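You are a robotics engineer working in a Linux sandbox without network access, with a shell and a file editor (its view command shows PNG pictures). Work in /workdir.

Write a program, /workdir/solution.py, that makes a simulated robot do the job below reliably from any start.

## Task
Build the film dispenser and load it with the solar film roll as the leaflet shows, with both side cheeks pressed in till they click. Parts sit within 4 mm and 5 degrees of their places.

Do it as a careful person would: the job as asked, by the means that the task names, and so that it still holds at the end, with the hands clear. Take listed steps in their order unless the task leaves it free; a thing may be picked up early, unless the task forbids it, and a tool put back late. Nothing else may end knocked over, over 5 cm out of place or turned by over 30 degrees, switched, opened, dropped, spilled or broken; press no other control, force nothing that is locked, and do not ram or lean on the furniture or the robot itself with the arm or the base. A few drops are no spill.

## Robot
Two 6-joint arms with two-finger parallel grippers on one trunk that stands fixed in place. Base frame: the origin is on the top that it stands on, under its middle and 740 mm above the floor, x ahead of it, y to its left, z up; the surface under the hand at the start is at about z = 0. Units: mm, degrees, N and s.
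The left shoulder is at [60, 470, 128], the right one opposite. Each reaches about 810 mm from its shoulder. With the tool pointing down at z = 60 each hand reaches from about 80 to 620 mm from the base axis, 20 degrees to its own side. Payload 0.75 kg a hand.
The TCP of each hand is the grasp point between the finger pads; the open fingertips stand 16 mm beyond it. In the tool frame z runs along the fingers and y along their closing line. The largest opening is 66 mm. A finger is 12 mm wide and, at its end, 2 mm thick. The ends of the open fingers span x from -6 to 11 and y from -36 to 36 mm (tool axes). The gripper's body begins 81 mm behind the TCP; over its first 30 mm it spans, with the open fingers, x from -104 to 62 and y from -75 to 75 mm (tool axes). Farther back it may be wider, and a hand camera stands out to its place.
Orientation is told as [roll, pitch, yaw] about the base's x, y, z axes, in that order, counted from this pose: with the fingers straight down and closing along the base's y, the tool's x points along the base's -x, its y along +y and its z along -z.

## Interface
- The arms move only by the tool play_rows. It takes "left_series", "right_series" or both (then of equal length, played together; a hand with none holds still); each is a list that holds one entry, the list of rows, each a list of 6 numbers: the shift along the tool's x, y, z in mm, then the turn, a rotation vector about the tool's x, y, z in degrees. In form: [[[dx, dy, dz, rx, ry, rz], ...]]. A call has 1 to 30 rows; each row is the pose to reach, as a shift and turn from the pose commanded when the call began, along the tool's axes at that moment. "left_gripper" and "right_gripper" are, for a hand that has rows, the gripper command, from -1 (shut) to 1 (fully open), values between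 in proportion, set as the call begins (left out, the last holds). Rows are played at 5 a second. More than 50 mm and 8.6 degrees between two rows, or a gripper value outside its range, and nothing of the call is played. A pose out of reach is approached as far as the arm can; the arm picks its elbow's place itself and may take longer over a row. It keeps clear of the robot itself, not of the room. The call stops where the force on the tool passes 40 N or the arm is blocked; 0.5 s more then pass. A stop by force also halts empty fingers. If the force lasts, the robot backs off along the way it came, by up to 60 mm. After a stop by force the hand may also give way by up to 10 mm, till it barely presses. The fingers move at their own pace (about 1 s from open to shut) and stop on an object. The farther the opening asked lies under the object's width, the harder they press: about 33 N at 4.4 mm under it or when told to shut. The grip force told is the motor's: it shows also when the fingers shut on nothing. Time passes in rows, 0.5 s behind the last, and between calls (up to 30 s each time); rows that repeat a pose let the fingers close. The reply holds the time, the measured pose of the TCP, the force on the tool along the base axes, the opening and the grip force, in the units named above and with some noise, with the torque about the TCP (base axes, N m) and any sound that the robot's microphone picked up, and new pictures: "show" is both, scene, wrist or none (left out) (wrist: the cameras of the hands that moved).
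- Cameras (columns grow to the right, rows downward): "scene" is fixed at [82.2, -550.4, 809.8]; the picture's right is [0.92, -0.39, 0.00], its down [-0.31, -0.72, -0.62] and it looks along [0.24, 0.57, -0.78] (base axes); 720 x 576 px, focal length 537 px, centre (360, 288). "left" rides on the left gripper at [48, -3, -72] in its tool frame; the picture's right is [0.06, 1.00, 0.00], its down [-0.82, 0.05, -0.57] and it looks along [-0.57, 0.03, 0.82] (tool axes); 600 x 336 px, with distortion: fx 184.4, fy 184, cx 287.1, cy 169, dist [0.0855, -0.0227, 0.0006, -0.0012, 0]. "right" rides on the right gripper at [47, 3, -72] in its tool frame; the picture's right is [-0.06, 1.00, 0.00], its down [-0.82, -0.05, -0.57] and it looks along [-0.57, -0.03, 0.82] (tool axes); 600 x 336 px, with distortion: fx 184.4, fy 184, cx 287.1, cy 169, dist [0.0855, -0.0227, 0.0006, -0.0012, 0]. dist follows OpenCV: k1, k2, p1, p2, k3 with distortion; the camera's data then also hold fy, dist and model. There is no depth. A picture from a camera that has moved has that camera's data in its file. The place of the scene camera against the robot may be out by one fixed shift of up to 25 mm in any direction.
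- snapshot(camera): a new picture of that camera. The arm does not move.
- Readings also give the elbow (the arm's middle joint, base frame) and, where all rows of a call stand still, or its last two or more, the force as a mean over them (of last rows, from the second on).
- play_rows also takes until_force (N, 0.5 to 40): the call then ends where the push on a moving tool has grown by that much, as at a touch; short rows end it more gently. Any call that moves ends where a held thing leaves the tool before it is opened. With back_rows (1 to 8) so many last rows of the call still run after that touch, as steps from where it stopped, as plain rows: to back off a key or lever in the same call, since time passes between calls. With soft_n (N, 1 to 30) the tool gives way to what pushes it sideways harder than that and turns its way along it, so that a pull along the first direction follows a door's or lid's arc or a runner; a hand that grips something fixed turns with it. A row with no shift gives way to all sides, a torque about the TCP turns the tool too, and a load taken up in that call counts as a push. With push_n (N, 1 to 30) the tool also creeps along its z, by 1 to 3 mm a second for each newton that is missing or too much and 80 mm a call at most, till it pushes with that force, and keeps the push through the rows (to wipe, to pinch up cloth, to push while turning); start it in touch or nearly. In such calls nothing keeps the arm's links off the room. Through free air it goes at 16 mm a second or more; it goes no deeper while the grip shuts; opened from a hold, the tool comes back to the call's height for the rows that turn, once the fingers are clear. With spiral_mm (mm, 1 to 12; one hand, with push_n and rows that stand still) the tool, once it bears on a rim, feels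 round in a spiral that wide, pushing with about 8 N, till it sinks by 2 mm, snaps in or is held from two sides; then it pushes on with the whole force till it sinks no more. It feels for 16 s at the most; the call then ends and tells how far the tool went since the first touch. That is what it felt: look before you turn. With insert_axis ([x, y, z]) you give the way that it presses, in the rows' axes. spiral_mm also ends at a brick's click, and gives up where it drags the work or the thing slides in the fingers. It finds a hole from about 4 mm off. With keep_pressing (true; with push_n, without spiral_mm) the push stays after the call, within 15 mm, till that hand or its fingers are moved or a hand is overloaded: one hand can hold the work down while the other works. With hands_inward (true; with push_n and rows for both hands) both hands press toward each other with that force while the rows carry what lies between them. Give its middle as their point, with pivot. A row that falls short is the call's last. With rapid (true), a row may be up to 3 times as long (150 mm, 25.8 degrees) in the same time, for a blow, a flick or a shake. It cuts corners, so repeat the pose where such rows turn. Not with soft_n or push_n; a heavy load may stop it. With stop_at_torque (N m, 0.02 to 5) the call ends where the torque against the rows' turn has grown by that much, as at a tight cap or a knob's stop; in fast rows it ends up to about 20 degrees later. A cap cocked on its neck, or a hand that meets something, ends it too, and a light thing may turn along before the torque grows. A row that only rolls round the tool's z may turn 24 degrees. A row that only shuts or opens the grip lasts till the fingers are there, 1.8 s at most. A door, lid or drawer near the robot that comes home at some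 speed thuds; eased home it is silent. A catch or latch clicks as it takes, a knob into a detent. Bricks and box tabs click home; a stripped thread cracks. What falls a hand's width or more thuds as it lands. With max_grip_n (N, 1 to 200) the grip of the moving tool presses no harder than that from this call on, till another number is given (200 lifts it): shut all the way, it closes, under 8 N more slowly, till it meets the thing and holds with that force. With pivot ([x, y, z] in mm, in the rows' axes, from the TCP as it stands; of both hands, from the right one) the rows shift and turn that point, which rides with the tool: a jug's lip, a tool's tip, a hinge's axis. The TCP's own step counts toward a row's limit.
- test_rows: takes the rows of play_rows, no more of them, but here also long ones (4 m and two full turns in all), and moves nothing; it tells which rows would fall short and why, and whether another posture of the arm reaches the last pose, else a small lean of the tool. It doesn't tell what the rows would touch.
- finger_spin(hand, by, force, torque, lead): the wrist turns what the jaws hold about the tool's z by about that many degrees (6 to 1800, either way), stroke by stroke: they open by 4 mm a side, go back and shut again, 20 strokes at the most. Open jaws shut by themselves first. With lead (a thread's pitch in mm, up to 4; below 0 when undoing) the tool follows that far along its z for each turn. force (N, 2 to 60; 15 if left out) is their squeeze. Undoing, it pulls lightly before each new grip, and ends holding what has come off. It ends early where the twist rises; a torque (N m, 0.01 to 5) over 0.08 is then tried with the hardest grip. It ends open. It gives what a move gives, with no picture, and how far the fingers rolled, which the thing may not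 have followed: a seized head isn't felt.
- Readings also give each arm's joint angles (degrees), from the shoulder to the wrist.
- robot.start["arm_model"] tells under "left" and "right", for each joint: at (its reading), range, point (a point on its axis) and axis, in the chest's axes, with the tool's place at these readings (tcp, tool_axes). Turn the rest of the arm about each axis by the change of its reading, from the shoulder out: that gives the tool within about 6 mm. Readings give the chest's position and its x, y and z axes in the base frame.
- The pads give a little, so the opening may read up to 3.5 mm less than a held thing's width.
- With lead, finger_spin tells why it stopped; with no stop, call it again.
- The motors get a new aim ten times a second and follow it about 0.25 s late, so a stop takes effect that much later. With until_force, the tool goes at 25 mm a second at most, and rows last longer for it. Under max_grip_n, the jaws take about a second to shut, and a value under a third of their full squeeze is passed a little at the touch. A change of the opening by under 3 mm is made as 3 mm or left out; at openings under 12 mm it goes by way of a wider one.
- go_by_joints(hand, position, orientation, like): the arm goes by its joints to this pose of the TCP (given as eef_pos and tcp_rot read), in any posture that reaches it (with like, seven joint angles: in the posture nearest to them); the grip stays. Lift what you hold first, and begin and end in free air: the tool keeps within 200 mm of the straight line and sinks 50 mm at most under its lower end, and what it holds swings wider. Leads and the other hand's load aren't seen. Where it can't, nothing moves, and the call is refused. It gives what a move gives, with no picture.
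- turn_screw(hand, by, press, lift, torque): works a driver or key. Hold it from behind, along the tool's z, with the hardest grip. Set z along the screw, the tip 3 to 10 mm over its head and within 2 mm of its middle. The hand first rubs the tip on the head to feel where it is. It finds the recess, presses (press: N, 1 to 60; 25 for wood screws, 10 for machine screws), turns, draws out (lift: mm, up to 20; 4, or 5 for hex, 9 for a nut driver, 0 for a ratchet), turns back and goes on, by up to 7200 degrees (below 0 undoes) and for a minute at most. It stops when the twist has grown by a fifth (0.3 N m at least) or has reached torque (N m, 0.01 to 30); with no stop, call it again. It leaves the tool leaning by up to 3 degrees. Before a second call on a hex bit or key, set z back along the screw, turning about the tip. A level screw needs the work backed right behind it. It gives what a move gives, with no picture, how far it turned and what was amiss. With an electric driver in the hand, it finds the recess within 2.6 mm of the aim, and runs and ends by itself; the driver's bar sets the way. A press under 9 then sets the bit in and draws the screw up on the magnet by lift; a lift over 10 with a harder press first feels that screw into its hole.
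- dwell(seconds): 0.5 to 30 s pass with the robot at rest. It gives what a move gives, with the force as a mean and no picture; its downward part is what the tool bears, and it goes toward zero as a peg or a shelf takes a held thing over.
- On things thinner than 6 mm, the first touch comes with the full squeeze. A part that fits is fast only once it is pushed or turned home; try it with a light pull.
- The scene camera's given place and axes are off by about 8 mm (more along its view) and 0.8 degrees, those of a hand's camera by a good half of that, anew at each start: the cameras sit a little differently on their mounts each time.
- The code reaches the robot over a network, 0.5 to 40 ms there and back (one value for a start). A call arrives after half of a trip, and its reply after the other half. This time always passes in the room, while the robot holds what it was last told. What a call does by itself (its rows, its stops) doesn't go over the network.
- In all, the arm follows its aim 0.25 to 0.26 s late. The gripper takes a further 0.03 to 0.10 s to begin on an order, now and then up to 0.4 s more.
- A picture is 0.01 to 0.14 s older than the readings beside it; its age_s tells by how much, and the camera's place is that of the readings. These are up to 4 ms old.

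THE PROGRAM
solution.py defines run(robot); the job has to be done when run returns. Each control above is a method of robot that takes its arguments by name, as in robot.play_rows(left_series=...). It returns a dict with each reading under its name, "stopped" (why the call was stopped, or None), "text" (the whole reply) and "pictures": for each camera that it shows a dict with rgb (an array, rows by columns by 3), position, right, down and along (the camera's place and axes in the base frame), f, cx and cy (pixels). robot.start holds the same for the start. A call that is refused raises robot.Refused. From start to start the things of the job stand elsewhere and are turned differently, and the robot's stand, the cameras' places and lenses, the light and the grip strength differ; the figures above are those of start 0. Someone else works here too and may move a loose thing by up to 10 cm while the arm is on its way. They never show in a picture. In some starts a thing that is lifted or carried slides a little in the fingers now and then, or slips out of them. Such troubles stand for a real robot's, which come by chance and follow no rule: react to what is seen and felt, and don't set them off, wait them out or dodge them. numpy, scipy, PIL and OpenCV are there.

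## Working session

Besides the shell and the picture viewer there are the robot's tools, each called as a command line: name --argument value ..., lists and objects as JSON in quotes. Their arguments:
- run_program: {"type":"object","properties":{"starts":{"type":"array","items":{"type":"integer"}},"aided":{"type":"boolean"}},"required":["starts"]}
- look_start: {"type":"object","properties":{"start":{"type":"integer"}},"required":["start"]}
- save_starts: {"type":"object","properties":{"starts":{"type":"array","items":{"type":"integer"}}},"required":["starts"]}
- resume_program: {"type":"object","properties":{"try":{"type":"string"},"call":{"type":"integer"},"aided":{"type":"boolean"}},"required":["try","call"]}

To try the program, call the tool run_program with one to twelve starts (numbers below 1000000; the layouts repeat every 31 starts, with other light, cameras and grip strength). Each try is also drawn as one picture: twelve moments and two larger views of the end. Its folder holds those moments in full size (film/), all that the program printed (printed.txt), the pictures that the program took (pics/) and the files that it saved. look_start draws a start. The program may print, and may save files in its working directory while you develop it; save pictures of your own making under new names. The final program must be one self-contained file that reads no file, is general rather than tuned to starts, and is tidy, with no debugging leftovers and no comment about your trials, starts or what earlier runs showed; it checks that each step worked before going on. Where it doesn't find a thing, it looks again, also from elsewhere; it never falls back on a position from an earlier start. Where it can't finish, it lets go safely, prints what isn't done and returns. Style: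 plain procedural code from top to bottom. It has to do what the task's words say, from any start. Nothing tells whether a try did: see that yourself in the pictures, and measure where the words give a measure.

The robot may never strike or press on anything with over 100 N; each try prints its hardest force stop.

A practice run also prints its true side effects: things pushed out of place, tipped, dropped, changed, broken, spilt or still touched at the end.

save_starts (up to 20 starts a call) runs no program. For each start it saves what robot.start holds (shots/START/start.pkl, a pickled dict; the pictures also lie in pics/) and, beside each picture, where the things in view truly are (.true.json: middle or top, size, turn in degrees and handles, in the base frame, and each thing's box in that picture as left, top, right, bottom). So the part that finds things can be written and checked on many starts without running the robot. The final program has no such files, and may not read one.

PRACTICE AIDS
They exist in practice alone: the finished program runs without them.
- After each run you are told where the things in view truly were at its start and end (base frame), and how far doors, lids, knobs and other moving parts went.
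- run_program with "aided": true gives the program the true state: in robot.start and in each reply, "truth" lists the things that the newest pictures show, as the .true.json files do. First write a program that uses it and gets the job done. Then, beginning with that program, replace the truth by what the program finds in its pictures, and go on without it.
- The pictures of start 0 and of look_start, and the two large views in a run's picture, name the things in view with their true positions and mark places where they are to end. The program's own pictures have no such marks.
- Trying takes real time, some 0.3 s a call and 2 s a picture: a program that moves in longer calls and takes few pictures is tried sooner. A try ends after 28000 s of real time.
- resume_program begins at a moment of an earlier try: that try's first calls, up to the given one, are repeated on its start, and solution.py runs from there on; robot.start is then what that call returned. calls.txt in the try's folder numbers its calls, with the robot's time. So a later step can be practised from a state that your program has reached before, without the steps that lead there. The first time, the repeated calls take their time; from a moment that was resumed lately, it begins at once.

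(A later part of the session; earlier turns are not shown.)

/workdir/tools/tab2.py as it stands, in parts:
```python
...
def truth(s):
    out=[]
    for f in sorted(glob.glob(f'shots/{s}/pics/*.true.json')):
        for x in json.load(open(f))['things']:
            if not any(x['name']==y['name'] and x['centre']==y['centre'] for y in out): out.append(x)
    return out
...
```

```bash
cd /workdir; cat src/6_survey.py src/7_job.py src/9_run.py src/dev.py
```

```text
# ---------------------------------------------------------------- what is to be found

def rod_pattern(colour, radius, height):
    flank = (radius + 7, radius + 20)
    return Record(period=180, extent=(150, radius + 14), rest=shift(0, 0, height), layers=[
        (colour, height, [(1, (0, 116), (3 - radius, radius - 3)), (-0.4, (0, 116), flank),
                          (-0.4, (0, 116), (-flank[1], -flank[0])), (-0.2, (126, 156), (-radius, radius))])])


BASE_PATTERN = Record(period=360, extent=(80, 60), rest=np.eye(4), layers=[
    (YELLOW, PLATE_TOP, [(0.5, (0, 108), (-89, -77)), (-0.3, (0, 108), (-66, -40)), (-0.2, (116, 146), (-89, -77))]),
    (GREY, PLATE_TOP, [(0.5, (0, 112), (-68, 86)), (-0.3, (0, 150), (99, 114)), (-0.2, (158, 173), (-90, 90))])])
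LEAFLET_PATTERN = Record(period=360, extent=(150, 80), rest=np.eye(4), layers=[
    (WHITE, 0, [(0.4, (0, 205), (-92, -72)), (-0.4, (0, 205), (-122, -102))]),
    (WHITE, 90, [(0.6, (0, 205), (-60, -34)), (-0.6, (218, 260), (-60, -34))])])
STANDING_CHEEK_PATTERN = Record(period=180, extent=(90, 30), rest=turn(Z, 90) @ shift(0, 0, 9 + CHEEK_FOOT), layers=[
    (BLUE, 33, [(0.6, (0, 72), (-4, 4)), (-0.2, (0, 72), (14, 32)), (-0.2, (0, 72), (-32, -14)),
                (-0.2, (84, 110), (-6, 6))]),
    (BLUE, 85, [(0.4, (0, 12), (-4, 4)), (-0.4, (24, 70), (-6, 6))])])


def roller_kind(name, colour, heights):
    return Record(name=name, shape=roller_shape(colour), balls=ROLLER_BALLS, width=2 * ROLLER_RADIUS, pinch=9,
                  pattern=rod_pattern(colour, ROLLER_RADIUS, 15), spread=(12, 8, 6, 0.01, 2, 3), round=True,
                  slides=(0, -20, 20, -40, 40), heights=heights)


SIDE_CHEEK = Record(name='side cheek', shape=CHEEK, balls=CHEEK_BALLS, width=27, pinch=8,
                    pattern=STANDING_CHEEK_PATTERN, spread=(8, 8, 3, 1, 2, 3), round=False, slides=(0,),
                    heights=(48, 19))
CARRYING_ROLLER = roller_kind('carrying roller', WHITE, (115, 28))
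GUIDE_ROLLER = roller_kind('guide roller', YELLOW, (60, 28))
BRAKE_ROLLER = roller_kind('brake roller', BLACK, (55, 29))
FILM = Record(name='film roll', shape=FILM_ROLL, balls=FILM_BALLS, width=2 * FILM_RADIUS, pinch=2,
              pattern=rod_pattern(TEAL, FILM_RADIUS, 31), spread=(12, 8, 6, 0.01, 2, 3), round=True, slides=(0,),
              heights=(100, 15))

PIN_HEIGHT = PLATE_TOP + NOTCH_FLOOR + PIN_RADIUS
FILM_HEIGHT = PIN_HEIGHT + np.sqrt((FILM_RADIUS + ROLLER_RADIUS) ** 2 - INNER_NOTCH ** 2)
STEPS = [(SIDE_CHEEK, shift(-CHANNEL_X, CHANNEL_Y, PLATE_TOP + CHEEK_FOOT)),
         (SIDE_CHEEK, shift(CHANNEL_X, CHANNEL_Y, PLATE_TOP + CHEEK_FOOT)),
         (CARRYING_ROLLER, shift(0, CHANNEL_Y + INNER_NOTCH, PIN_HEIGHT)),
         (CARRYING_ROLLER, shift(0, CHANNEL_Y - INNER_NOTCH, PIN_HEIGHT)),
         (GUIDE_ROLLER, shift(0, CHANNEL_Y - OUTER_NOTCH, PIN_HEIGHT)),
         (FILM, shift(0, CHANNEL_Y, FILM_HEIGHT)),
         (BRAKE_ROLLER, shift(0, CHANNEL_Y, FILM_HEIGHT + FILM_RADIUS + ROLLER_RADIUS))]


def new_world(robot):
    arms = [Record(name=name, errors=np.zeros(12), load=None, claims=[], tint=None, finger_margin=5) for name in SHOULDERS]
    base, leaflet = Record(shape=BASE, pose=None), Record(shape=LEAFLET, pose=None)
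    parts = [Record(kind=kind, shape=kind.shape, pose=None, seat=None) for kind, _ in STEPS]
    world = Record(robot=robot, arms=arms, base=base, leaflet=leaflet, parts=parts, things=[base, leaflet, *parts],
                   random=np.random.default_rng(0), floor=HIGH_FLOOR)
    read(world, robot.start)
    for arm in arms:
        arm.aim = at_rest(arm)
    return world


# ---------------------------------------------------------------- survey and calibration

ERROR_SPREAD = np.array([1, 1, 1.5, 2.5, 2.5, 2.5, 4, 4, 4, 0.5, 0.5, 0.5])
SWEEP = [(-15, 290, -85), (5, 350, 0), (50, 350, 0), (35, 330, -85), (70, 300, 85)]  # azimuth, radius, roll


def sweep(world, arm):
    """Pictures of the arm's side of the table, from above everything that stands on it."""
    side, views = np.sign(-SHOULDERS[arm.name][Y]), []
    for azimuth, radius, roll in SWEEP:
        pose = (shift(*SHOULDERS[arm.name][:2], 0) @ turn(Z, side * azimuth) @ shift(radius, 0, 310)
                @ turn(Y, 180) @ turn(Z, side * roll))
        travel(world, arm, joints_for(arm, pose))
        views.append(look(world, arm))
    if arm.tint is None:
        arm.tint = table_tint([view.image for view in views])
        for view in views:
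            view.colours = relative_colours(view.image, arm.tint)
    return views


def sight_base(world, view, pose, reaches):
    """Where the base lies as this view alone sees it, or None."""
    found, = fit([view], [guess(BASE, pose, (25, 25, 25, 5, 5, 6))], [], reaches, view)
    if found.share < 0.6 or found.count < 60:
        return None
    weights = inv(np.linalg.cholesky(found.covariance + np.diag((0.7 * VIEW_SPREAD) ** 2)))
    return Record(view=view, seen_as=inv(view.camera) @ found.pose, weights=weights, count=found.count)


def calibrate(world, sightings, views):
    """Finds the errors of both arms, and the base's place, that explain all sightings of the base."""
    def unpack(values):
        return dict(zip(SHOULDERS, values[:24].reshape(2, 12))), shift(*values[24:26], 0) @ turn(Z, values[26])

    def misses(values):
        errors, base = unpack(values)
        seen = [sighting.weights @ unstep(inv(base) @ set_camera(sighting.view, errors[sighting.view.arm.name])
                                          @ sighting.seen_as) for sighting in sightings]
        return np.concatenate([values[:24] / np.tile(ERROR_SPREAD, 2), *seen])

    base = world.base.pose
    start = np.r_[world.arms[0].errors, world.arms[1].errors, base[:2, 3], np.degrees(np.arctan2(base[Y, X], base[X, X]))]
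    solution = least_squares(misses, start, loss='cauchy', f_scale=3)
    errors, world.base.pose = unpack(solution.x)
    for arm in world.arms:
        arm.errors = errors[arm.name]
        arm.q = arm.reading + arm.errors[:6]
    for view in views:
        set_camera(view, view.arm.errors)
    return norm(solution.fun[24:].reshape(-1, 6), axis=1)


def first_sighting(world, views):
    for place in search(views, BASE_PATTERN, [], 3):
        sightings = [sight_base(world, view, place.pose, (16, 12, 8, 6, 4, 3)) for view in views]
        if any(sightings):
            world.base.pose = place.pose
            return max(filter(None, sightings), key=lambda sighting: sighting.count)
    raise Trouble('the base was not found')


def locate(world, thing, views, pattern, shape, spread):
    """Searches the views for a thing, and keeps the place where its edges fit best."""
    others = scenery(world, thing)
    fits = [fit(views, [guess(shape, place.pose, spread)], others, (12, 8, 5, 3))[0]
            for place in search(views, pattern, others, 2)]
    return max(fits, key=lambda found: found.count * found.share ** 2, default=None)


def survey(world):
    views, sightings = [], []
    park(world, world.arms[1])
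    for arm in world.arms:
        own = sweep(world, arm)
        park(world, arm)
        views += own
        sightings.append(first_sighting(world, own))
        calibrate(world, sightings, views)
    sightings = list(filter(None, [sight_base(world, view, world.base.pose, (14, 10, 6, 4, 3)) for view in views]))
    print(calibrate(world, sightings, views).round(1))
    world.leaflet.pose = locate(world, world.leaflet, views, LEAFLET_PATTERN, LEAFLET, (20, 20, 1, 0.3, 0.3, 5)).pose
    for arm in world.arms:
        for _ in range(6):
            view = look_at(world, arm, [world.base], scenery(world, world.base), [sighting.view for sighting in sightings], 230)
            if view:
                views.append(view)
                sightings += filter(None, [sight_base(world, view, world.base.pose, (12, 8, 6, 4, 3))])
                misses = calibrate(world, sightings, views)
        park(world, arm)
        arm.finger_margin = 1.5
    print(misses.round(1))
    for part in world.parts:
        shape = CHEEK_IN_STAND if part.kind is SIDE_CHEEK else part.shape
        found = locate(world, part, views, part.kind.pattern, shape, part.kind.spread)
        part.pose, part.shape = found.pose, shape
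        print(part.kind.name, unstep(part.pose), found.count, round(found.share, 2))
    world.floor = LOW_FLOOR


# ---------------------------------------------------------------- choosing how to hold a part

BACK_OFF = 70  # from a part, before it is taken and after it is let go


def stance(world, arm, part, pose, grip, rise, width, roll_cost):
    """The easiest way for an arm to hold a part at a pose, and to raise it or to leave it there."""
    rolls = np.arange(-48, 49, 8) if part.kind.round else [0]
    flips, rolls = np.array(list(product((0, 180), rolls))).T
    turns = turn(Z, flips) @ turn(X, rolls)
    tools = pose @ turns @ inv(grip)
    postures = joints_for(arm, np.array([tools, shift(0, 0, rise / 2) @ tools, shift(0, 0, rise) @ tools,
                                         *[pose @ turns @ shift(0, 0, BACK_OFF * k) @ inv(grip) for k in (0.4, 1)]]))
    room = joint_room(postures).min(0)
    fits = np.flatnonzero((room > 0) & (abs(postures - postures[0]).max((0, 2)) < 60))
    if not len(fits):
        return None
    floor = min(0, pose[Z, 3] - part.kind.width / 2) - 2
    gaps = clearance(world, arm, postures[:, fits], part, width, floor, loaded=False, alone=True).min(0)
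    costs = roll_cost * abs(rolls[fits]) + 1.5 * np.maximum(10 - room[fits], 0) + 8 * np.maximum(4 - gaps, 0)
    costs[gaps < -2] = np.inf
    best = fits[costs.argmin()]
    return Record(turn=turns[best], postures=postures[:, best], cost=costs.min()) if costs.min() < np.inf else None


def approach_width(kind):
    return min(OPEN, kind.width + 22)


def release_width(kind):
    return min(OPEN, kind.width + 12)


def plan_carry(world, part, goal, arms):
    """The arm and the grip that serve best both where the part lies and at its goal."""
    kind, best = part.kind, None
    grips = sorted((0.7 * abs(lean) + 0.8 * max(-lean, 0) + 0.5 * abs(along), lean, along)
                   for lean, along in product(range(-20, 56, 5), kind.slides))
    for (cost, lean, along), arm in product(grips, arms):
        if best and cost > best.cost:
            break
        grip = inv(shift(along, 0, 0) @ turn(Y, 180 - lean) @ shift(0, 0, -kind.pinch))
        take = stance(world, arm, part, part.pose, grip, BACK_OFF, approach_width(kind), 2.0)
        leave = take and stance(world, arm, part, goal, grip, kind.heights[0], release_width(kind), 0.7)
        if leave and (not best or cost + take.cost + leave.cost < best.cost):
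            best = Record(arm=arm, part=part, grip=grip, take=take, cost=cost + take.cost + leave.cost,
                          note=(lean, along, unstep(take.turn)[3:], unstep(leave.turn)[3:]))
    return best


# ---------------------------------------------------------------- taking a part

def take(world, plan):
    arm, part = plan.arm, plan.part
    park(world, other_arm(world, arm))
    travel(world, arm, plan.take.postures[-1])
    for _ in range(3):
        settle(world, arm, part.pose @ plan.take.turn @ shift(0, 0, BACK_OFF) @ inv(plan.grip), 2)
        view = look(world, arm)
        found, = fit([view], [guess(part.shape, part.pose, (8, 8, 2, 0.01 if part.kind.round else 0.7, 0.7, 2))],
                     scenery(world, part), (14, 9, 6, 4, 3), view)
        print('  above', found.change, found.spread, found.count, round(found.share, 2))
        part.pose = found.pose
        if norm(found.change[:3]) < 6:
            break
    held = part.pose @ plan.take.turn
    set_fingers(world, arm, approach_width(part.kind))
    settle(world, arm, held @ shift(0, 0, 30) @ inv(plan.grip), 1.5)
    slide(world, arm, held @ inv(plan.grip), 8, touching=True)
    print('  down', unstep(plan.grip @ inv(held) @ tool_pose(arm)))
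    set_fingers(world, arm, 0)
    print('  shut', arm.width, unstep(plan.grip @ inv(held) @ tool_pose(arm)))
    if abs(arm.width - part.kind.width + 1) > 4:
        raise Trouble(f'the fingers missed the {part.kind.name}')
    offset = unstep(inv(plan.grip) @ inv(tool_pose(arm)) @ held) * (1, 0, 1, 0, 1, 0)
    arm.load, arm.grip, part.shape = part, plan.grip @ step(offset), part.kind.shape
    slide(world, arm, shift(0, 0, BACK_OFF) @ tool_pose(arm), 10)
    print('  lifted', arm.width)


# ---------------------------------------------------------------- putting a part into its seat

BASE_SPREAD = (3, 3, 2, 0.3, 0.3, 0.8)


def flat(pose):
    return shift(pose[X, 3], pose[Y, 3], 0) @ turn(Z, np.degrees(np.arctan2(pose[Y, X], pose[X, X])))


def sight(world, arm, part, spread):
    """Both hands look at a part and the base. Gives their poses as this arm would have to reach for them."""
    views = [look(world, each) for each in (arm, other_arm(world, arm))]
    found, base = fit(views, [guess(part.shape, part.pose, spread), guess(world.base.shape, world.base.pose, BASE_SPREAD)],
                      scenery(world, part, world.base), (12, 8, 5, 3, 3), views[0])
    print('  part', found.change, found.count, round(found.share, 2), 'base', base.change, base.count, round(base.share, 2))
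    world.base.pose = flat(base.pose)
    return found, base.pose


def line_up(world, arm, seat, way, height, tolerance):
    """Brings the held part to a height over its seat. Gives the tool's pose for the seat itself."""
    part = arm.load
    for _ in range(4):
        spread = (5, 1.5, 3, 0.01, 3, 1) if part.kind.round else (3, 1.5, 3, 1.5, 4, 2)
        found, base = sight(world, arm, part, spread)
        arm.grip = inv(tool_pose(arm)) @ found.pose
        over = base @ seat @ shift(0, 0, height) @ way
        miss = unstep(inv(over) @ found.pose)
        print('  miss', miss)
        if norm(miss[:2]) + 2 * norm(miss[3 + part.kind.round:]) < tolerance and abs(miss[Z]) < 3:
            break
        settle(world, arm, over @ inv(arm.grip), 0.4, 8)
    return base @ seat @ way @ inv(arm.grip)


def press_home(world, arm, home):
    for force in (6, 12, 18, 24, 30):
        q = joints_for(arm, home)
        middle, half = friction_band(arm, q)
        give = give_under(arm, q, (0, 0, -force))
        aim = q - arm.errors[:6] + middle + give + np.clip(give, -half, half)
        reply = play(world, arm, list(np.linspace(arm.aim, aim, 4)[1:]) + [aim] * 3)
        print('  press', force, unstep(inv(home @ arm.grip) @ tool_pose(arm) @ arm.grip), reply[arm.name + '_wrist_force'],
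              [line for line in reply['text'].split('\n') if not line.startswith(('left', 'right', 'chest', 'time'))])
    play(world, arm, list(np.linspace(arm.aim, at_rest(arm), 5)[1:]))


def put_in(world, arm, seat):
    part, watcher = arm.load, other_arm(world, arm)
    kind = part.kind
    leave = stance(world, arm, part, world.base.pose @ seat, arm.grip, kind.heights[0], release_width(kind), 0.7)
    if not leave:
        raise Trouble(f'the {arm.name} hand cannot bring the {kind.name} to its seat')
    arm.claims = list(leave.postures)
    gate = guess(kind.shape, world.base.pose @ seat @ shift(0, 0, kind.heights[-1]), None)
    look_at(world, watcher, [gate, world.base], scenery(world, part, world.base))
    arm.claims = []
    travel(world, arm, leave.postures[2])
    home = line_up(world, arm, seat, leave.turn, kind.heights[0], 3.5)
    settle(world, arm, shift(0, 0, kind.heights[1]) @ home, 0.4, 8)
    home = line_up(world, arm, seat, leave.turn, kind.heights[1], 1.5)
    reply = slide(world, arm, shift(0, 0, -1.5) @ home, 4, touching=True)
    print('  in', (tool_pose(arm) - home)[:3, 3], reply[arm.name + '_wrist_force'],
          [line for line in reply['text'].split('\n') if not line.startswith(('left', 'right', 'chest', 'time'))])
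    if kind is SIDE_CHEEK:
        press_home(world, arm, home)
    away = part.pose @ shift(0, 0, BACK_OFF) @ inv(arm.grip)
    arm.load = None
    set_fingers(world, arm, release_width(kind))
    slide(world, arm, away, 10)
    set_fingers(world, arm, OPEN)
    part.pose = world.base.pose @ seat
    found, base = sight(world, arm, part, (4, 4, 4, 0.01 if kind.round else 2, 2, 2))
    print('  seated', unstep(inv(base @ seat) @ found.pose))
    part.pose, part.seat = None, seat
    world.base.shape = join([world.base.shape, placed(kind.shape, seat)])


def run(robot):
    world = new_world(robot)
    survey(world)
    for kind, seat in STEPS:
        plans = [plan_carry(world, part, world.base.pose @ seat, world.arms)
                 for part in world.parts if part.kind is kind and part.seat is None]
        plan = min(filter(None, plans), key=lambda plan: plan.cost)
        print(kind.name, plan.arm.name, round(plan.cost), plan.note)
        take(world, plan)
        put_in(world, plan.arm, seat)
    for arm in world.arms:
        park(world, arm)


# ================= DEV HARNESS (not part of the final program)
import pickle, time, traceback
np.set_printoptions(precision=2, suppress=True, linewidth=170)
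LOG = []
class Spy:
    def __init__(self, robot): self.r = robot; self.start = robot.start; self.Refused = robot.Refused; LOG.append(('start', {}, robot.start, time.process_time()))
    def __getattr__(self, name):
        f = getattr(self.r, name)
        def call(**kw):
            reply = f(**kw); LOG.append((name, kw, reply, time.process_time())); return reply
        return call
_run = run
WORLD = []; NOTES = {}
_new_world = new_world
def new_world(robot):
    WORLD.append(_new_world(robot)); return WORLD[0]
_taken_view = taken_view
def taken_view(world, arm, picture):
    import sys
    f = sys._getframe(1); names = []
    while f and len(names) < 6: names.append(f.f_code.co_name); f = f.f_back
    NOTES[len(LOG) - 1] = dict(where=names, poses=[t.pose for t in world.things], seats=[p.seat for p in world.parts], stand=[p.shape is CHEEK_IN_STAND for p in world.parts],
        loads=[(next(i for i, p in enumerate(world.parts) if p is a.load), a.grip) if a.load else None for a in world.arms])
    return _taken_view(world, arm, picture)
def run(robot):
    t = time.process_time()
    try: _run(Spy(robot))
    except Exception: print(traceback.format_exc())
    finally:
        print('calls', len(LOG), 'pictures', sum(len(x[2].get('pictures', {})) for x in LOG), 'cpu', round(time.process_time() - t), 'time', LOG[-1][2].get('time'))
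        pickle.dump((LOG, NOTES, [(a.errors, a.tint) for a in WORLD[0].arms]), open('log.pkl', 'wb'))
```

```bash
cd /workdir; cat tools/off.py tools/sh.py tools/plan.py tools/tab2.py; python3 tools/tab2.py; ls runs/012_start12 runs/012_start12/film | head -40; cat runs/012_start12/printed.txt
```

```text
import sys,pickle,glob,time; sys.path[:0]=['/workdir','/workdir/tools']
import sol; from sol import *
from tab2 import truth
np.set_printoptions(precision=2,suppress=True,linewidth=190)
def load(run):
    if '_' not in run: run=sorted(glob.glob(f'/workdir/runs/*_start{run}'))[-1].split('/')[-1]
    D=pickle.load(open(f'/workdir/runs/{run}/log.pkl','rb'))
    L,N,E=D if isinstance(D,tuple) else (D,{},None)
    w=new_world(Record(start=L[0][2])); w.log=L; w.notes=N; w.truth=truth(int(run.split('start')[1])%31); V=[]
    if E is None:
        import re; t=open(f'/workdir/runs/{run}/printed.txt').read().split('\n'); E=[(np.array(x.strip('[] ').split(),float),None) for x in t[3:5]]
    for a,(e,t) in zip(w.arms,E): a.errors=e; a.tint=t; a.finger_margin=1.5
    for i,(name,kw,r,_) in enumerate(L[1:],1):
        read(w,r)
        for a in w.arms:
            if a.name in r.get('pictures',{}): v=taken_view(w,a,r['pictures'][a.name]); v.rgb=r['pictures'][a.name]['rgb']; v.call=i; v.note=N.get(i); v.truth=r.get('truth'); V.append(v)
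    for a in w.arms:
        if a.tint is None:
            a.tint=table_tint([v.image for v in V if v.arm is a][:5])
            for v in V:
                if v.arm is a: v.colours=relative_colours(v.image,a.tint)
    return w,V
def restore(w,v):
    for t,p in zip(w.things,v.note['poses']): t.pose=p
    for p,s,k in zip(w.parts,v.note['seats'],v.note['stand']): p.seat=s; p.shape=CHEEK_IN_STAND if k else p.kind.shape
def true_poses(w,name,things=None):
    out=[]
    for t in things or w.truth:
        if name in t['name']:
            c=list(t['centre'])
            if name in('base','leaflet'): c[2]=0
            if 'cheek' in name: c[2]+=CHEEK_FOOT-60
            out.append(shift(*c)@turn(Z,t['yaw']))
    return out
def draw(v,items,sc=1.5,scen=(),gamma=.8,label=''):
    im=cv2.resize((255*(v.rgb[...,::-1]/255.)**gamma).astype('uint8'),None,fx=sc,fy=sc,interpolation=cv2.INTER_CUBIC)
    for it in items:
        e=outline(v,it[0],it[1],it[2] if len(it)>2 else scen)
        if not len(e.pixels): continue
        r,q=match_edges(v,e,3)
        for u,n,a,b in zip(e.pixels,e.normals,r,q):
            cv2.circle(im,tuple(np.round(((u+.5)*sc-.5)*16).astype(int)),int(9*sc),(0,255,0) if b>.25 and abs(a)<1.2 else (0,160,255) if b>.25 else (0,0,255),-1,cv2.LINE_AA,4)
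    cv2.putText(im,f'{v.call} {v.arm.name[0]} {label}',(4,14),0,.5,(0,0,255)); return im
def mosaic(ims,cols,f='/workdir/view/c.png'):
    ims=list(ims)
    while len(ims)%cols: ims.append(np.zeros_like(ims[0]))
    cv2.imwrite(f,np.vstack([np.hstack(ims[i:i+cols]) for i in range(0,len(ims),cols)]))
def ortho(V,h=10):
    P=np.dstack([TABLE_GRID,np.full(TABLE_GRID.shape[:2],h)]); tot=0; wt=0
    for v in V:
        s=apply(inv(v.camera),P); px=project(v.lens,s); k=((s[...,2]>40)&in_picture(px,2)&(sample(v.depth,px/4)>s[...,2]))*1e5*(v.camera[2,3])/norm(s,axis=-1).clip(200)**3
        tot=tot+k[...,None]*sample(v.image,px); wt=wt+k
    return (tot/(wt[...,None]+.05)).clip(0,255).astype('uint8')[...,::-1].transpose(1,0,2)[::-1,::-1].copy()
from off import *
w,V=load(sys.argv[1])
if len(sys.argv)==2: print([(i,v.call,v.arm.name[0],next(n for n in v.note['where'] if n not in('look','<listcomp>'))[:7]) for i,v in enumerate(V)]); sys.exit()
ims=[]
for i in map(int,sys.argv[4:]):
    v=V[i]; im=cv2.resize((255*(v.rgb[...,::-1]/255.)**.8).astype('uint8'),None,fx=float(sys.argv[3]),fy=float(sys.argv[3]),interpolation=cv2.INTER_CUBIC); cv2.putText(im,str(i),(4,14),0,.5,(0,0,255)); ims.append(im)
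mosaic(ims,int(sys.argv[2]))
from off import *
for s in range(31):
    w=new_world(Record(start=pickle.load(open(f'/workdir/shots/{s}/start.pkl','rb')))); w.truth=truth(s); t=time.time()
    for a in w.arms: a.q=TUCKED*1.
    w.base.pose=true_poses(w,'base')[0]; w.leaflet.pose=true_poses(w,'leaflet')[0]; used={}
    for p in w.parts:
        k=used[p.kind.name]=used.get(p.kind.name,-1)+1; p.pose=true_poses(w,p.kind.name)[k]
    out=[]
    for kind,seat in STEPS:
        plans=list(filter(None,[plan_carry(w,p,w.base.pose@seat,w.arms) for p in w.parts if p.kind is kind and p.seat is None]))
        if plans:
            pl=min(plans,key=lambda p:p.cost); p=pl.part; n=pl.note
            ro=lambda v:int(round(np.degrees(np.arcsin(step(np.r_[0,0,0,v])[2,1]))))
            out.append(f'{pl.arm.name[0]}{pl.cost:.0f}({n[0]},{n[1]},{ro(n[2])},{ro(n[3])})')
        else: out.append('NONE'); p=next(p for p in w.parts if p.kind is kind and p.seat is None)
        p.pose=None; p.seat=seat; w.base.shape=join([w.base.shape,placed(kind.shape,seat)])
    print(s,*out,f'{time.time()-t:.0f}s')
import json,pickle,glob
def truth(s):
    out=[]
    for f in sorted(glob.glob(f'shots/{s}/pics/*.true.json')):
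        for x in json.load(open(f))['things']:
            if not any(x['name']==y['name'] and x['centre']==y['centre'] for y in out): out.append(x)
    return out
if __name__=='__main__':
  N={'dispenser base':'B','carrying roller':'W','guide roller':'Y','brake roller':'K','solar film roll':'F','side cheek':'C','dispenser leaflet':'L'}
  for s in range(31):
    t=truth(s); o=[]
    for n,k in N.items():
        for x in t:
            if x['name']==n: c=x['centre']; o.append(f"{k}{c[0]:.0f},{c[1]:.0f}"+(f",z{c[2]:.0f}" if k in 'WYKF' else '')+(f"@{x['yaw']:.0f}" if x['yaw']!=-90 else ''))
    print(s,' '.join(o))
0 B275,-67@173 W218,287,z11@-92 W423,300,z20 Y313,300,z20 K368,300,z20 F178,-311,z34@160 C405,-275 C405,-345 L597,-6@-85
1 B369,-68@-86 W151,168,z11@-116 W581,291,z11@-104 Y363,250,z20 K418,250,z20 F295,-380,z36 C455,-325 C455,-395 L667,-77@-88
2 B334,-65@20 W146,220,z11@-58 W473,250,z20 Y363,250,z20 K418,250,z20 F295,-380,z36 C455,-325 C455,-395 L654,-83@-88
3 B210,1@88 W208,350,z20 W373,350,z20 Y263,350,z20 K445,310,z11@-91 F121,-264,z34@7 C355,-225 C355,-295 L575,15@-91
4 B374,-94@-96 W154,234,z11@99 W473,250,z20 Y363,250,z20 K418,250,z20 F512,-472,z27@-9 C455,-325 C455,-395 L635,12@-79
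5 B363,-103@-84 W184,156,z11@93 W547,282,z11@101 Y363,250,z20 K418,250,z20 F126,-153,z27@108 C455,-325 C455,-395 L664,-104@-92
6 B412,-75@-86 W193,128,z11@-76 W522,305,z16@71 Y363,250,z20 K418,250,z20 F197,-350,z33@175 C455,-325 C455,-395 L648,-110@-91
7 B297,-133@161 W258,200,z20 W423,200,z20 Y313,200,z20 K368,200,z20 F245,-430,z36 C405,-375 C405,-445 L609,-128@-94
8 B331,-12@-93 W113,101,z11@-93 W471,116,z11@85 Y313,300,z20 K500,301,z17@0 F40,-211,z27@-81 C405,-275 C405,-345 L621,2@-89
9 B305,-125@3 W91,190,z11@-93 W551,275,z11@91 Y307,3,z11@179 K368,200,z20 F245,-430,z36 C405,-375 C405,-445 L608,-101@-86
10 B328,-116@172 W104,244,z11@-113 W528,222,z11@-89 Y363,250,z20 K418,250,z20 F199,-334,z33@167 C455,-325 C455,-395 L664,33@-91
11 B234,-96@173 W100,174,z11@-84 W423,200,z20 Y313,200,z20 K368,200,z20 F301,-284,z27@8 C405,-375 C405,-445 L555,-55@-91
12 B260,-44@-163 W108,220,z11@150 W552,391,z11 Y313,300,z20 K368,300,z20 F425,-446,z27@-6 C405,-275 C405,-345 L590,17@-84
13 B246,-91@-60 W97,263,z16@144 W373,250,z20 Y263,250,z20 K318,250,z20 F365,-512,z27@177 C355,-325 C355,-395 L555,-67@-87
14 B241,-30@87 W258,300,z20 W523,336,z16@-134 Y314,398,z20@-93 K368,300,z20 F172,-314,z34@-24 C405,-275 C405,-345 L589,-16@-84
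15 B298,-184@-7 W172,144,z11@-78 W491,260,z11@-86 Y313,200,z20 K368,200,z20 F245,-430,z36 C405,-375 C405,-445 L612,-121
16 B321,-77@-76 W54,219,z11@78 W423,250,z20 Y313,250,z20 K368,250,z20 F163,-346,z33@-7 C405,-325 C405,-395 L593,-87@-88
17 B269,-50@-170 W308,250,z20 W473,250,z20 Y103,200,z11@127 K418,250,z20 F266,-350,z36@-5 C455,-325 C456,-395 L638,-25@-80
18 B309,-25@-176 W175,219,z11@-118 W473,250,z20 Y363,250,z20 K418,250,z20 F202,-346,z33@172 C455,-325 C455,-395 L630,-67@-93
19 B250,-70@4 W147,229,z11@110 W474,224,z11@90 Y313,250,z20 K368,250,z20 F340,-531,z27@4 C405,-325 C405,-395 L616,-36@-92
20 B338,-128@-86 W71,222,z11@74 W423,200,z20 Y174,-164,z11@94 K368,200,z20 F245,-430,z36 C405,-375 C405,-445 L595,-57@-83
21 B255,-68@11 W120,231,z11@-91 W423,300,z20 Y487,142,z11@-92 K368,300,z20 F151,-294,z33@-41 C405,-275 C405,-345 L614,-36@-91
22 B256,-196@-173 W129,153,z11@99 W423,200,z20 Y313,200,z20 K368,200,z20 F292,-586,z27@179 C405,-375 C405,-445 L606,-159@-86
23 B308,116@-85 W12,200,z11@-40 W487,508,z11@95 Y263,450,z20 K318,450,z20 F195,-180,z36 C355,-125 C355,-195 L557,139@-91
24 B402,-114@108 W308,250,z20 W473,250,z20 Y363,250,z20 K126,146,z11@110 F115,-302,z27@-19 C455,-325 C455,-395 L661,-137@-91
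25 B317,-20 W156,283,z16@-13 W462,218,z11@82 Y148,79,z11@-71 K368,300,z20 F152,-192,z27@-179 C405,-275 C405,-345 L618,-22@-87
26 B326,-50@4 W61,205,z11@48 W493,352,z11@105 Y313,300,z20 K368,300,z20 F432,-439,z27@7 C405,-275 C405,-345 L613,-25
27 B327,-70@34 W158,247,z11@62 W564,284,z16@-131 Y363,250,z20 K418,250,z20 F295,-380,z36 C455,-325 C455,-395 L656,-83@-86
28 B351,-106@-88 W308,250,z20 W532,282,z16@-63 Y185,287,z11@-105 K418,250,z20 F153,-265,z27@35 C455,-325 C455,-395 L667,-87@-91
29 B322,-70@-87 W180,265,z11@87 W473,250,z20 Y492,-60,z11@-95 K418,250,z20 F295,-380,z36 C455,-325 C455,-395 L663,-48@-89
30 B443,-27@90 W265,377,z11@85 W508,277,z11@88 Y363,350,z20 K418,350,z20 F221,-280,z34@18 C455,-225 C455,-295 L663,21@-86
runs/012_start12:
calls.txt
film
film.png
log.pkl
pics
printed.txt
solution.py

runs/012_start12/film:
00_0s.png
01_29s.png
02_60s.png
03_100s.png
04_132s.png
05_170s.png
06_233s.png
07_288s.png
08_358s.png
09_471s.png
10_590s.png
11_697s.png
[2.4 0.7 1.1 0.7 2.  1.3 1.7 0.9]
[2.2 1.4 1.4 1.7 2.4 2.  3.3 1.3 1.2 1.2 1.2 1.1 1.3 2.8 1.3 2.5 1.6 2.1 0.9 0.7]
side cheek [ 406.01 -277.35   79.69   -0.21   -0.1    89.93] 458 0.79
side cheek [ 406.01 -347.46   79.71   -0.1    -0.28   89.81] 381 0.86
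carrying roller [108.3  219.14   9.22  -0.6    0.15 149.57] 453 0.91
carrying roller [552.69 389.88  10.87  -0.46   0.47  89.18] 293 0.96
guide roller [314.36 298.17  18.22   0.34  -0.33  90.04] 519 0.83
film roll [ 426.24 -451.1    23.84    0.21   -0.02  175.59] 150 0.51
brake roller [369.64 298.69  17.51   0.29  -0.28  89.98] 503 0.84
side cheek right 7 (10, 0, array([0., 0., 0.]), array([  0.,   0., 180.]))
  above [-0.11  2.04  0.55 -0.27 -0.01 -0.28] [0.28 0.11 0.63 0.17 0.32 0.18] 111 0.82
  down [ 0.19 -0.79 -0.18 -0.02 -0.01 -0.03]
  shut 26.2 [-0.12 -0.5  -0.23 -0.01 -0.01 -0.03]
  lifted 26.2
  part [ 0.07  0.78 -0.08 -0.2  -0.05 -0.01] 215 0.7 base [ 0.05  1.22  0.25 -0.14  0.14  0.07] 439 0.86
  miss [-0.19  2.5   0.3  -0.25  0.45 -0.08]
  part [-0.38 -0.04  0.17 -0.01 -0.08 -0.1 ] 219 0.7 base [ 0.03  0.13  0.24 -0.11  0.23  0.02] 471 0.85
  miss [ 1.43  0.5   2.23  0.47 -0.42 -0.23]
  part [-0.01 -0.17  0.11  0.03  0.1   0.04] 181 0.64 base [ 0.45  0.09  0.31 -0.2   0.18 -0.01] 343 0.77
  miss [-0.3   1.46 -0.45 -0.29 -0.19  0.06]
  part [ 1.98 -0.17 -0.2   0.05  3.57  0.03] 166 0.58 base [ 2.99 -0.01 -0.05 -0.27 -0.03 -0.18] 315 0.74
  miss [ 4.27  0.27 -0.65 -0.02  3.48  0.22]
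  part [-0.34  0.32  0.21 -0.03 -0.5   0.12] 164 0.54 base [ 0.31  0.2  -0.28 -0.34 -0.05  0.02] 335 0.74
  miss [-0.76  0.57  0.36 -0.13 -0.49  0.17]
  part [-1.6  -0.24 -0.23 -0.01 -3.08 -0.12] 183 0.61 base [-3.5  -0.41  0.4  -0.2   0.12  0.05] 342 0.79
  miss [-4.76 -0.49  1.    0.27 -2.9  -0.27]
  in [-0.16  0.21  2.23] [-4.5, -6.9, -1.9] []
  press 6 [ 0.1   0.02  1.89  0.32  0.15 -0.02] [0.0, 0.2, 10.0] []
  press 12 [-0.52  0.31  0.85  0.51  0.56  0.01] [3.2, 5.6, 17.6] ['heard: snap']
  press 18 [-0.49  0.62  0.31  0.8   0.86 -0.15] [0.9, -1.3, 19.5] []
  press 24 [-0.47  0.65  0.14  1.29  1.17 -0.27] [4.1, 2.8, 26.0] []
  press 30 [-0.64  0.41 -0.61  1.69  1.57 -0.61] [6.3, 5.8, 29.2] []
  part [ 0.38 -1.1   1.79  0.35  0.43  0.02] 180 0.95 base [ 0.51 -0.4   0.13 -0.19  0.17 -0.08] 282 0.74
  seated [-0.37 -1.13  1.28  0.53  0.26  0.1 ]
side cheek right 0 (0, 0, array([0., 0., 0.]), array([0., 0., 0.]))
  above [-0.15  2.55  1.07 -0.22  0.1  -0.04] [0.24 0.13 0.74 0.19 0.31 0.2 ] 112 0.91
  down [-0.42 -0.76  0.06 -0.1  -0.08 -0.07]
  shut 26.2 [-0.71 -0.46 -0.05 -0.1  -0.08 -0.07]
  lifted 26.2
  part [-0.47  0.01  0.45 -0.12 -0.34 -0.14] 188 0.68 base [ 0.13 -0.71 -0.28 -0.02 -0.18  0.05] 472 0.85
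  miss [ 0.43 -0.46  2.08 -0.36  0.13  0.03]
  part [ 0.28  0.06 -0.31  0.04  0.26  0.  ] 177 0.69 base [-0.5   0.29 -0.15 -0.07 -0.16 -0.01] 359 0.76
  miss [ 0.32 -1.46 -0.62 -0.2   0.33  0.  ]
  part [-0.44  0.21 -0.02  0.03 -0.03  0.08] 180 0.71 base [-0.25  0.05  0.26 -0.07 -0.16  0.02] 351 0.75
  miss [-0.23  0.33 -0.57 -0.06 -0.11  0.05]
  in [-0.22  0.35  0.84] [0.7, 1.4, 5.7] []
  press 6 [ 0.15 -0.23  0.64 -0.19  0.16 -0.06] [1.0, 3.6, 14.5] []
  press 12 [ 0.76 -0.31 -0.36 -0.09  0.06  0.05] [0.4, 2.5, 16.2] ['heard: snap']
  press 18 [ 0.75 -0.33 -0.47 -0.19  0.16  0.05] [0.6, 1.5, 20.8] []
  press 24 [ 0.75 -0.33 -0.57 -0.19  0.16  0.05] [0.9, 6.4, 30.1] []
  press 30 [ 0.65  0.02 -0.97 -0.19  0.15  0.05] [1.7, 6.9, 31.2] []
  part [ 0.94 -1.07  0.94  0.12  0.07  0.02] 141 0.76 base [ 0.47 -0.54  0.19 -0.04 -0.11  0.04] 361 0.77
  seated [ 0.62 -0.68  0.5   0.15  0.18 -0.02]
carrying roller left 15 (5, 0, array([0., 0., 0.]), array([16.,  0.,  0.]))
  above [ 0.4   0.64  0.88  0.   -0.02 -0.16] [2.74 0.1  1.63 0.01 0.65 0.15] 86 0.99
  down [-0.26 -0.3   0.6   0.23 -0.02  0.33]
  shut 21.1 [-0.26 -0.3   0.6   0.23 -0.02  0.33]
  lifted 21.1
  part [-2.43  0.39  0.44  0.   -0.45  0.44] 126 0.77 base [-0.24  0.45  1.09  0.38  0.08 -0.15] 353 0.76
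  miss [-2.67  0.5   0.84 -0.49 -0.25  0.68]
  part [ 2.1   0.25  0.08 -0.    0.12 -0.06] 128 0.78 base [-0.43 -0.09  1.18  0.33  0.06 -0.01] 353 0.77
  miss [ 3.32  0.12 -0.12  0.05  0.18 -0.21]
  part [-0.78 -0.14 -0.2   0.   -0.14 -0.04] 128 0.78 base [ 0.26 -0.06  1.16  0.36  0.11  0.  ] 352 0.76
  miss [-1.04  0.88  0.44  0.25 -0.28 -0.15]
  part [ 0.68  0.14  0.39 -0.    0.02 -0.06] 133 0.77 base [-0.8  -0.25  1.68  0.37  0.03  0.04] 280 0.75
  miss [ 1.69  0.16  0.16 -0.28  0.05  0.01]
  part [-0.17 -0.06 -0.27 -0.    0.05 -0.06] 130 0.72 base [-0.1  -0.13  1.5   0.36  0.06 -0.01] 287 0.76
  miss [-0.56  0.81  1.67  0.13  0.11  0.1 ]
  in [ 0.32 -0.74  1.24] [-1.2, 3.5, -2.8] []
  part [ 0.29  0.06  2.03 -0.    0.11  0.14] 161 0.83 base [0.21 0.06 1.19 0.22 0.07 0.07] 426 0.76
  seated [ 0.06  0.16  0.75 -0.22  0.04  0.07]
carrying roller left 0 (0, 0, array([0., 0., 0.]), array([0., 0., 0.]))
  above [ 0.47  1.04  0.53  0.   -0.07  0.43] [2.61 0.11 1.66 0.01 0.65 0.14] 93 0.98
  down [ 0.59  0.03  0.15 -0.24  0.16  0.04]
  shut 21.0 [ 0.66 -0.66  0.05  0.06  0.14  0.03]
  lifted 21.0
  part [ 1.76  0.48 -0.96 -0.   -0.61 -0.12] 114 0.73 base [ 0.69  0.73  1.3   0.07 -0.13  0.04] 434 0.71
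  miss [ 4.03 -1.84  1.77  0.16 -0.27 -0.44]
  part [-0.19 -0.02 -0.01 -0.    0.07  0.07] 121 0.77 base [-0.1  -0.08  1.34  0.14 -0.08 -0.08] 435 0.72
  miss [ 0.33  0.24 -1.32 -0.22  0.02 -0.1 ]
  part [-1.55  0.22  0.07 -0.   -0.23 -0.01] 107 0.72 base [-0.2  -0.26  1.23  0.05 -0.02 -0.08] 330 0.66
  miss [-0.36  0.62 -0.32  0.19 -0.46  0.01]
  part [ 0.15  0.01  0.19 -0.   -0.02 -0.02] 105 0.72 base [ 0.01  0.13  1.34  0.03 -0.09  0.11] 358 0.71
  miss [ 0.75  0.13  0.6  -0.02 -0.12 -0.03]
  in [ 0.26 -0.5   1.01] [2.0, -6.0, 5.6] []
  part [ 0.02  0.62  1.7   0.    0.01 -0.09] 146 0.78 base [-0.38 -0.05  1.24  0.07 -0.07  0.01] 571 0.74
  seated [ 0.44  0.72  0.49 -0.07  0.07 -0.1 ]
guide roller left 5 (0, 0, array([0., 0., 0.]), array([0., 0., 0.]))
  above [ 0.08  1.91  0.47 -0.    0.03 -0.13] [2.52 0.11 1.68 0.01 0.65 0.14] 92 0.97
  down [-0.1  -0.07  0.3   0.11 -0.12 -0.12]
  shut 21.0 [-0.41 -0.99  0.29  0.12 -0.02 -0.12]
  lifted 21.0
  part [ 2.31  0.61  0.15  0.    0.23 -0.03] 144 0.87 base [ 1.1  -0.02  0.76  0.26  0.05 -0.16] 433 0.63
  miss [-0.86  2.94 -1.92 -0.39  0.66  0.36]
  part [ 0.09 -0.38 -0.21  0.    0.02 -0.03] 143 0.87 base [ 0.38 -0.05  0.75  0.21  0.03  0.02] 435 0.63
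  miss [-0.35 -0.34 -0.17  0.13 -0.1   0.15]
  part [ 0.1   0.31  0.65 -0.    0.09 -0.09] 151 0.92 base [ 0.24  0.24  1.11  0.1  -0.05  0.03] 467 0.65
  miss [-0.4   0.85  0.9   0.33  0.21 -0.12]
  in [0.51 0.05 1.74] [-1.9, 2.3, -0.8] []
  part [-0.38 -0.    1.61  0.   -0.   -0.07] 171 0.9 base [-0.74 -0.1   1.18 -0.25 -0.08  0.07] 624 0.74
  seated [ 0.34 -0.08  0.17  0.25  0.07 -0.14]
film roll right 0 (0, 0, array([  0.,   0., 180.]), array([0., 0., 0.]))
  above [ 5.91 -1.35 -4.77 -0.   -0.25 -2.09] [2.82 0.16 1.14 0.01 0.64 0.23] 76 0.63
  above [11.75  0.13 -1.28 -0.   -0.42  0.13] [3.67 0.15 1.09 0.01 0.63 0.21] 76 0.72
  above [ 0.88  0.07 -0.05  0.   -0.2   0.04] [7.66 0.14 1.08 0.01 0.62 0.19] 82 0.81
  down [-1.2   0.43 -0.26 -0.14 -0.05  0.2 ]
  shut 49.6 [-1.18  0.53 -0.25 -0.24  0.06  0.3 ]
  lifted 49.6
  part [ 0.   -0.75  0.98 -0.    0.18  0.46] 4 0.04 base [-0.95 -0.33  1.21 -0.07  0.09  0.05] 307 0.87
  miss [-3.1  -0.24  0.99  0.48  0.33  0.1 ]
  part [ 1.61  0.65  4.86 -0.   -3.54 -0.1 ] 6 0.06 base [-0.25 -0.01  0.97 -0.09  0.17  0.06] 308 0.87
  miss [ 1.4   0.12  5.49 -0.28 -3.72  0.26]
  part [ 0.   -0.03 -0.04  0.   -0.03  0.01] 1 0.01 base [ 0.08 -0.07  1.21 -0.08  0.12 -0.05] 310 0.87
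  miss [-0.86  0.01  0.48 -0.07  0.23  0.34]
  part [-1.08 -1.26 -1.1   0.   -6.06 -0.76] 25 0.16 base [ 0.39  0.68  0.61 -0.03  0.02 -0.17] 276 0.81
  miss [-4.47 -2.01  5.33 -0.79 -5.48 -0.84]
Traceback (most recent call last):
  File "solution.py", line 1127, in run
    try: _run(Spy(robot))
         ~~~~^^^^^^^^^^^^
  File "solution.py", line 1096, in run
    put_in(world, plan.arm, seat)
    ~~~~~~^^^^^^^^^^^^^^^^^^^^^^^
  File "solution.py", line 1069, in put_in
    home = line_up(world, arm, seat, leave.turn, kind.heights[1], 1.5)
  File "solution.py", line 1040, in line_up
    settle(world, arm, over @ inv(arm.grip), 0.4, 8)
    ~~~~~~^^^^^^^^^^^^^^^^^^^^^^^^^^^^^^^^^^^^^^^^^^
  File "solution.py", line 636, in settle
    slide(world, arm, pose, pace)
    ~~~~~^^^^^^^^^^^^^^^^^^^^^^^^
  File "solution.py", line 630, in slide
    return follow(world, arm, path, touching)
  File "solution.py", line 613, in follow
    reply = play(world, arm, aims + [aims[-1]] * 2 + [aims[-1] - lead + middle])
  File "solution.py", line 602, in play
    raise Trouble(f'the {arm.name} hand was stopped: {reply["stopped"]}')
<run_path>.Trouble: the right hand was stopped: stopped in row 4 (right hand): the force on the tool passed its limit at 43 N (the readings are from after the stop); the commanded pose is now the measured one

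calls 326 pictures 99 cpu 66 time 696.6
```

View /workdir/start0/pics/000_scene.png

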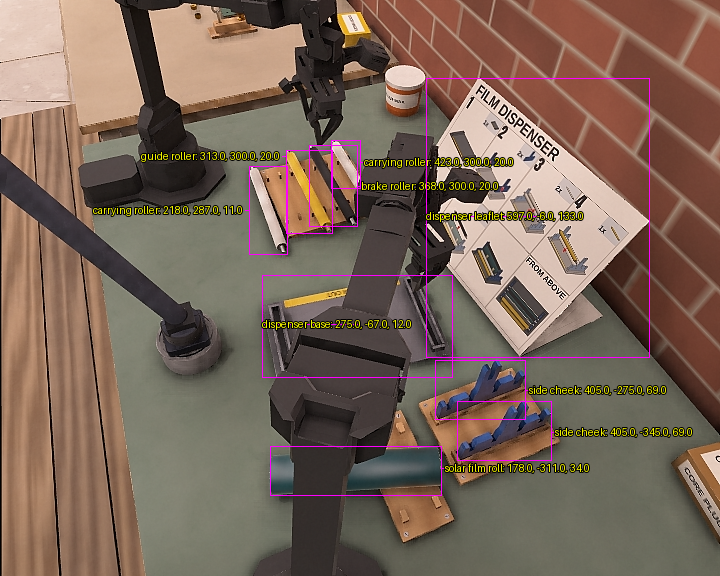

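```bash
cd /workdir; python3 tools/sh.py 012_start12; python3 - <<'E'
import sys; sys.path[:0]=['tools']
from tab2 import truth
for t in truth(12): print(t)
E
```

```text
[(0, 3, 'l', 'sweep'), (1, 5, 'l', 'sweep'), (2, 7, 'l', 'sweep'), (3, 9, 'l', 'sweep'), (4, 12, 'l', 'sweep'), (5, 15, 'r', 'sweep'), (6, 17, 'r', 'sweep'), (7, 19, 'r', 'sweep'), (8, 21, 'r', 'sweep'), (9, 24, 'r', 'sweep'), (10, 28, 'l', 'look_at'), (11, 30, 'l', 'look_at'), (12, 34, 'l', 'look_at'), (13, 36, 'l', 'look_at'), (14, 38, 'l', 'look_at'), (15, 40, 'l', 'look_at'), (16, 44, 'r', 'look_at'), (17, 47, 'r', 'look_at'), (18, 50, 'r', 'look_at'), (19, 53, 'r', 'look_at'), (20, 55, 'r', 'look_at'), (21, 57, 'r', 'look_at'), (22, 62, 'r', 'take'), (23, 71, 'l', 'look_at'), (24, 73, 'r', 'sight'), (25, 74, 'l', 'sight'), (26, 79, 'r', 'sight'), (27, 80, 'l', 'sight'), (28, 85, 'r', 'sight'), (29, 86, 'l', 'sight'), (30, 91, 'r', 'sight'), (31, 92, 'l', 'sight'), (32, 97, 'r', 'sight'), (33, 98, 'l', 'sight'), (34, 103, 'r', 'sight'), (35, 104, 'l', 'sight'), (36, 119, 'r', 'sight'), (37, 120, 'l', 'sight'), (38, 125, 'r', 'take'), (39, 132, 'l', 'look_at'), (40, 135, 'r', 'sight'), (41, 136, 'l', 'sight'), (42, 141, 'r', 'sight'), (43, 142, 'l', 'sight'), (44, 144, 'r', 'sight'), (45, 145, 'l', 'sight'), (46, 156, 'r', 'sight'), (47, 157, 'l', 'sight'), (48, 163, 'l', 'take'), (49, 170, 'r', 'look_at'), (50, 172, 'l', 'sight'), (51, 173, 'r', 'sight'), (52, 178, 'l', 'sight'), (53, 179, 'r', 'sight'), (54, 184, 'l', 'sight'), (55, 185, 'r', 'sight'), (56, 190, 'l', 'sight'), (57, 191, 'r', 'sight'), (58, 196, 'l', 'sight'), (59, 197, 'r', 'sight'), (60, 202, 'l', 'sight'), (61, 203, 'r', 'sight'), (62, 209, 'l', 'take'), (63, 217, 'r', 'look_at'), (64, 221, 'l', 'sight'), (65, 222, 'r', 'sight'),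 (66, 227, 'l', 'sight'), (67, 228, 'r', 'sight'), (68, 233, 'l', 'sight'), (69, 234, 'r', 'sight'), (70, 239, 'l', 'sight'), (71, 240, 'r', 'sight'), (72, 245, 'l', 'sight'), (73, 246, 'r', 'sight'), (74, 253, 'l', 'take'), (75, 261, 'r', 'look_at'), (76, 265, 'l', 'sight'), (77, 266, 'r', 'sight'), (78, 271, 'l', 'sight'), (79, 272, 'r', 'sight'), (80, 277, 'l', 'sight'), (81, 278, 'r', 'sight'), (82, 283, 'l', 'sight'), (83, 284, 'r', 'sight'), (84, 290, 'r', 'take'), (85, 292, 'r', 'take'), (86, 294, 'r', 'take'), (87, 302, 'l', 'look_at'), (88, 305, 'r', 'sight'), (89, 306, 'l', 'sight'), (90, 311, 'r', 'sight'), (91, 312, 'l', 'sight'), (92, 317, 'r', 'sight'), (93, 318, 'l', 'sight'), (94, 323, 'r', 'sight'), (95, 324, 'l', 'sight')]
{'name': 'dispenser base', 'centre': [260.0, -44.0, 12.0], 'size': [300.0, 185.0, 23.0], 'yaw': -163.0, 'tilt': 0, 'foot_top_z': [0.0, 23.0], 'box': [-43, -60, 199, 134]}
{'name': 'carrying roller', 'centre': [108.0, 220.0, 11.0], 'size': [276.0, 22.0, 22.0], 'yaw': 150.0, 'tilt': 22, 'foot_top_z': [-3.0, 25.0], 'box': [207, -60, 240, 0]}
{'name': 'guide roller', 'centre': [313.0, 300.0, 20.0], 'size': [276.0, 22.0, 22.0], 'yaw': -90.0, 'tilt': 3, 'foot_top_z': [8.0, 32.0], 'box': [231, 62, 408, 82]}
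{'name': 'brake roller', 'centre': [368.0, 300.0, 20.0], 'size': [276.0, 22.0, 22.0], 'yaw': -90.0, 'tilt': 3, 'foot_top_z': [8.0, 32.0], 'box': [236, 99, 395, 116]}
{'name': 'carrying roller', 'centre': [552.0, 391.0, 11.0], 'size': [276.0, 22.0, 22.0], 'yaw': -90.0, 'tilt': 151, 'foot_top_z': [-4.0, 26.0], 'box': [286, 181, 360, 193]}
{'name': 'solar film roll', 'centre': [425.0, -446.0, 27.0], 'size': [238.0, 54.0, 54.0], 'yaw': -6.0, 'tilt': 0, 'foot_top_z': [0.0, 54.0], 'box': [-78, 57, -14, 176]}
{'name': 'side cheek', 'centre': [405.0, -275.0, 69.0], 'size': [10.0, 150.0, 120.0], 'yaw': -90.0, 'tilt': 0, 'foot_top_z': [9.0, 129.0], 'box': [-77, 74, 28, 164]}
{'name': 'side cheek', 'centre': [405.0, -345.0, 69.0], 'size': [10.0, 150.0, 120.0], 'yaw': -90.0, 'tilt': 0, 'foot_top_z': [9.0, 129.0], 'box': [-78, 73, -6, 164]}
{'name': 'dispenser leaflet', 'centre': [590.0, 17.0, 133.0], 'size': [420.0, 193.0, 265.0], 'yaw': -84.0, 'tilt': 0, 'foot_top_z': [0.0, 265.0], 'box': [19, 154, 280, 344]}
```

```bash
cd /workdir; python3 tools/sh.py 012_start12 2 1.2 84 86 88 89 92 93
```

```text
(no output)
```

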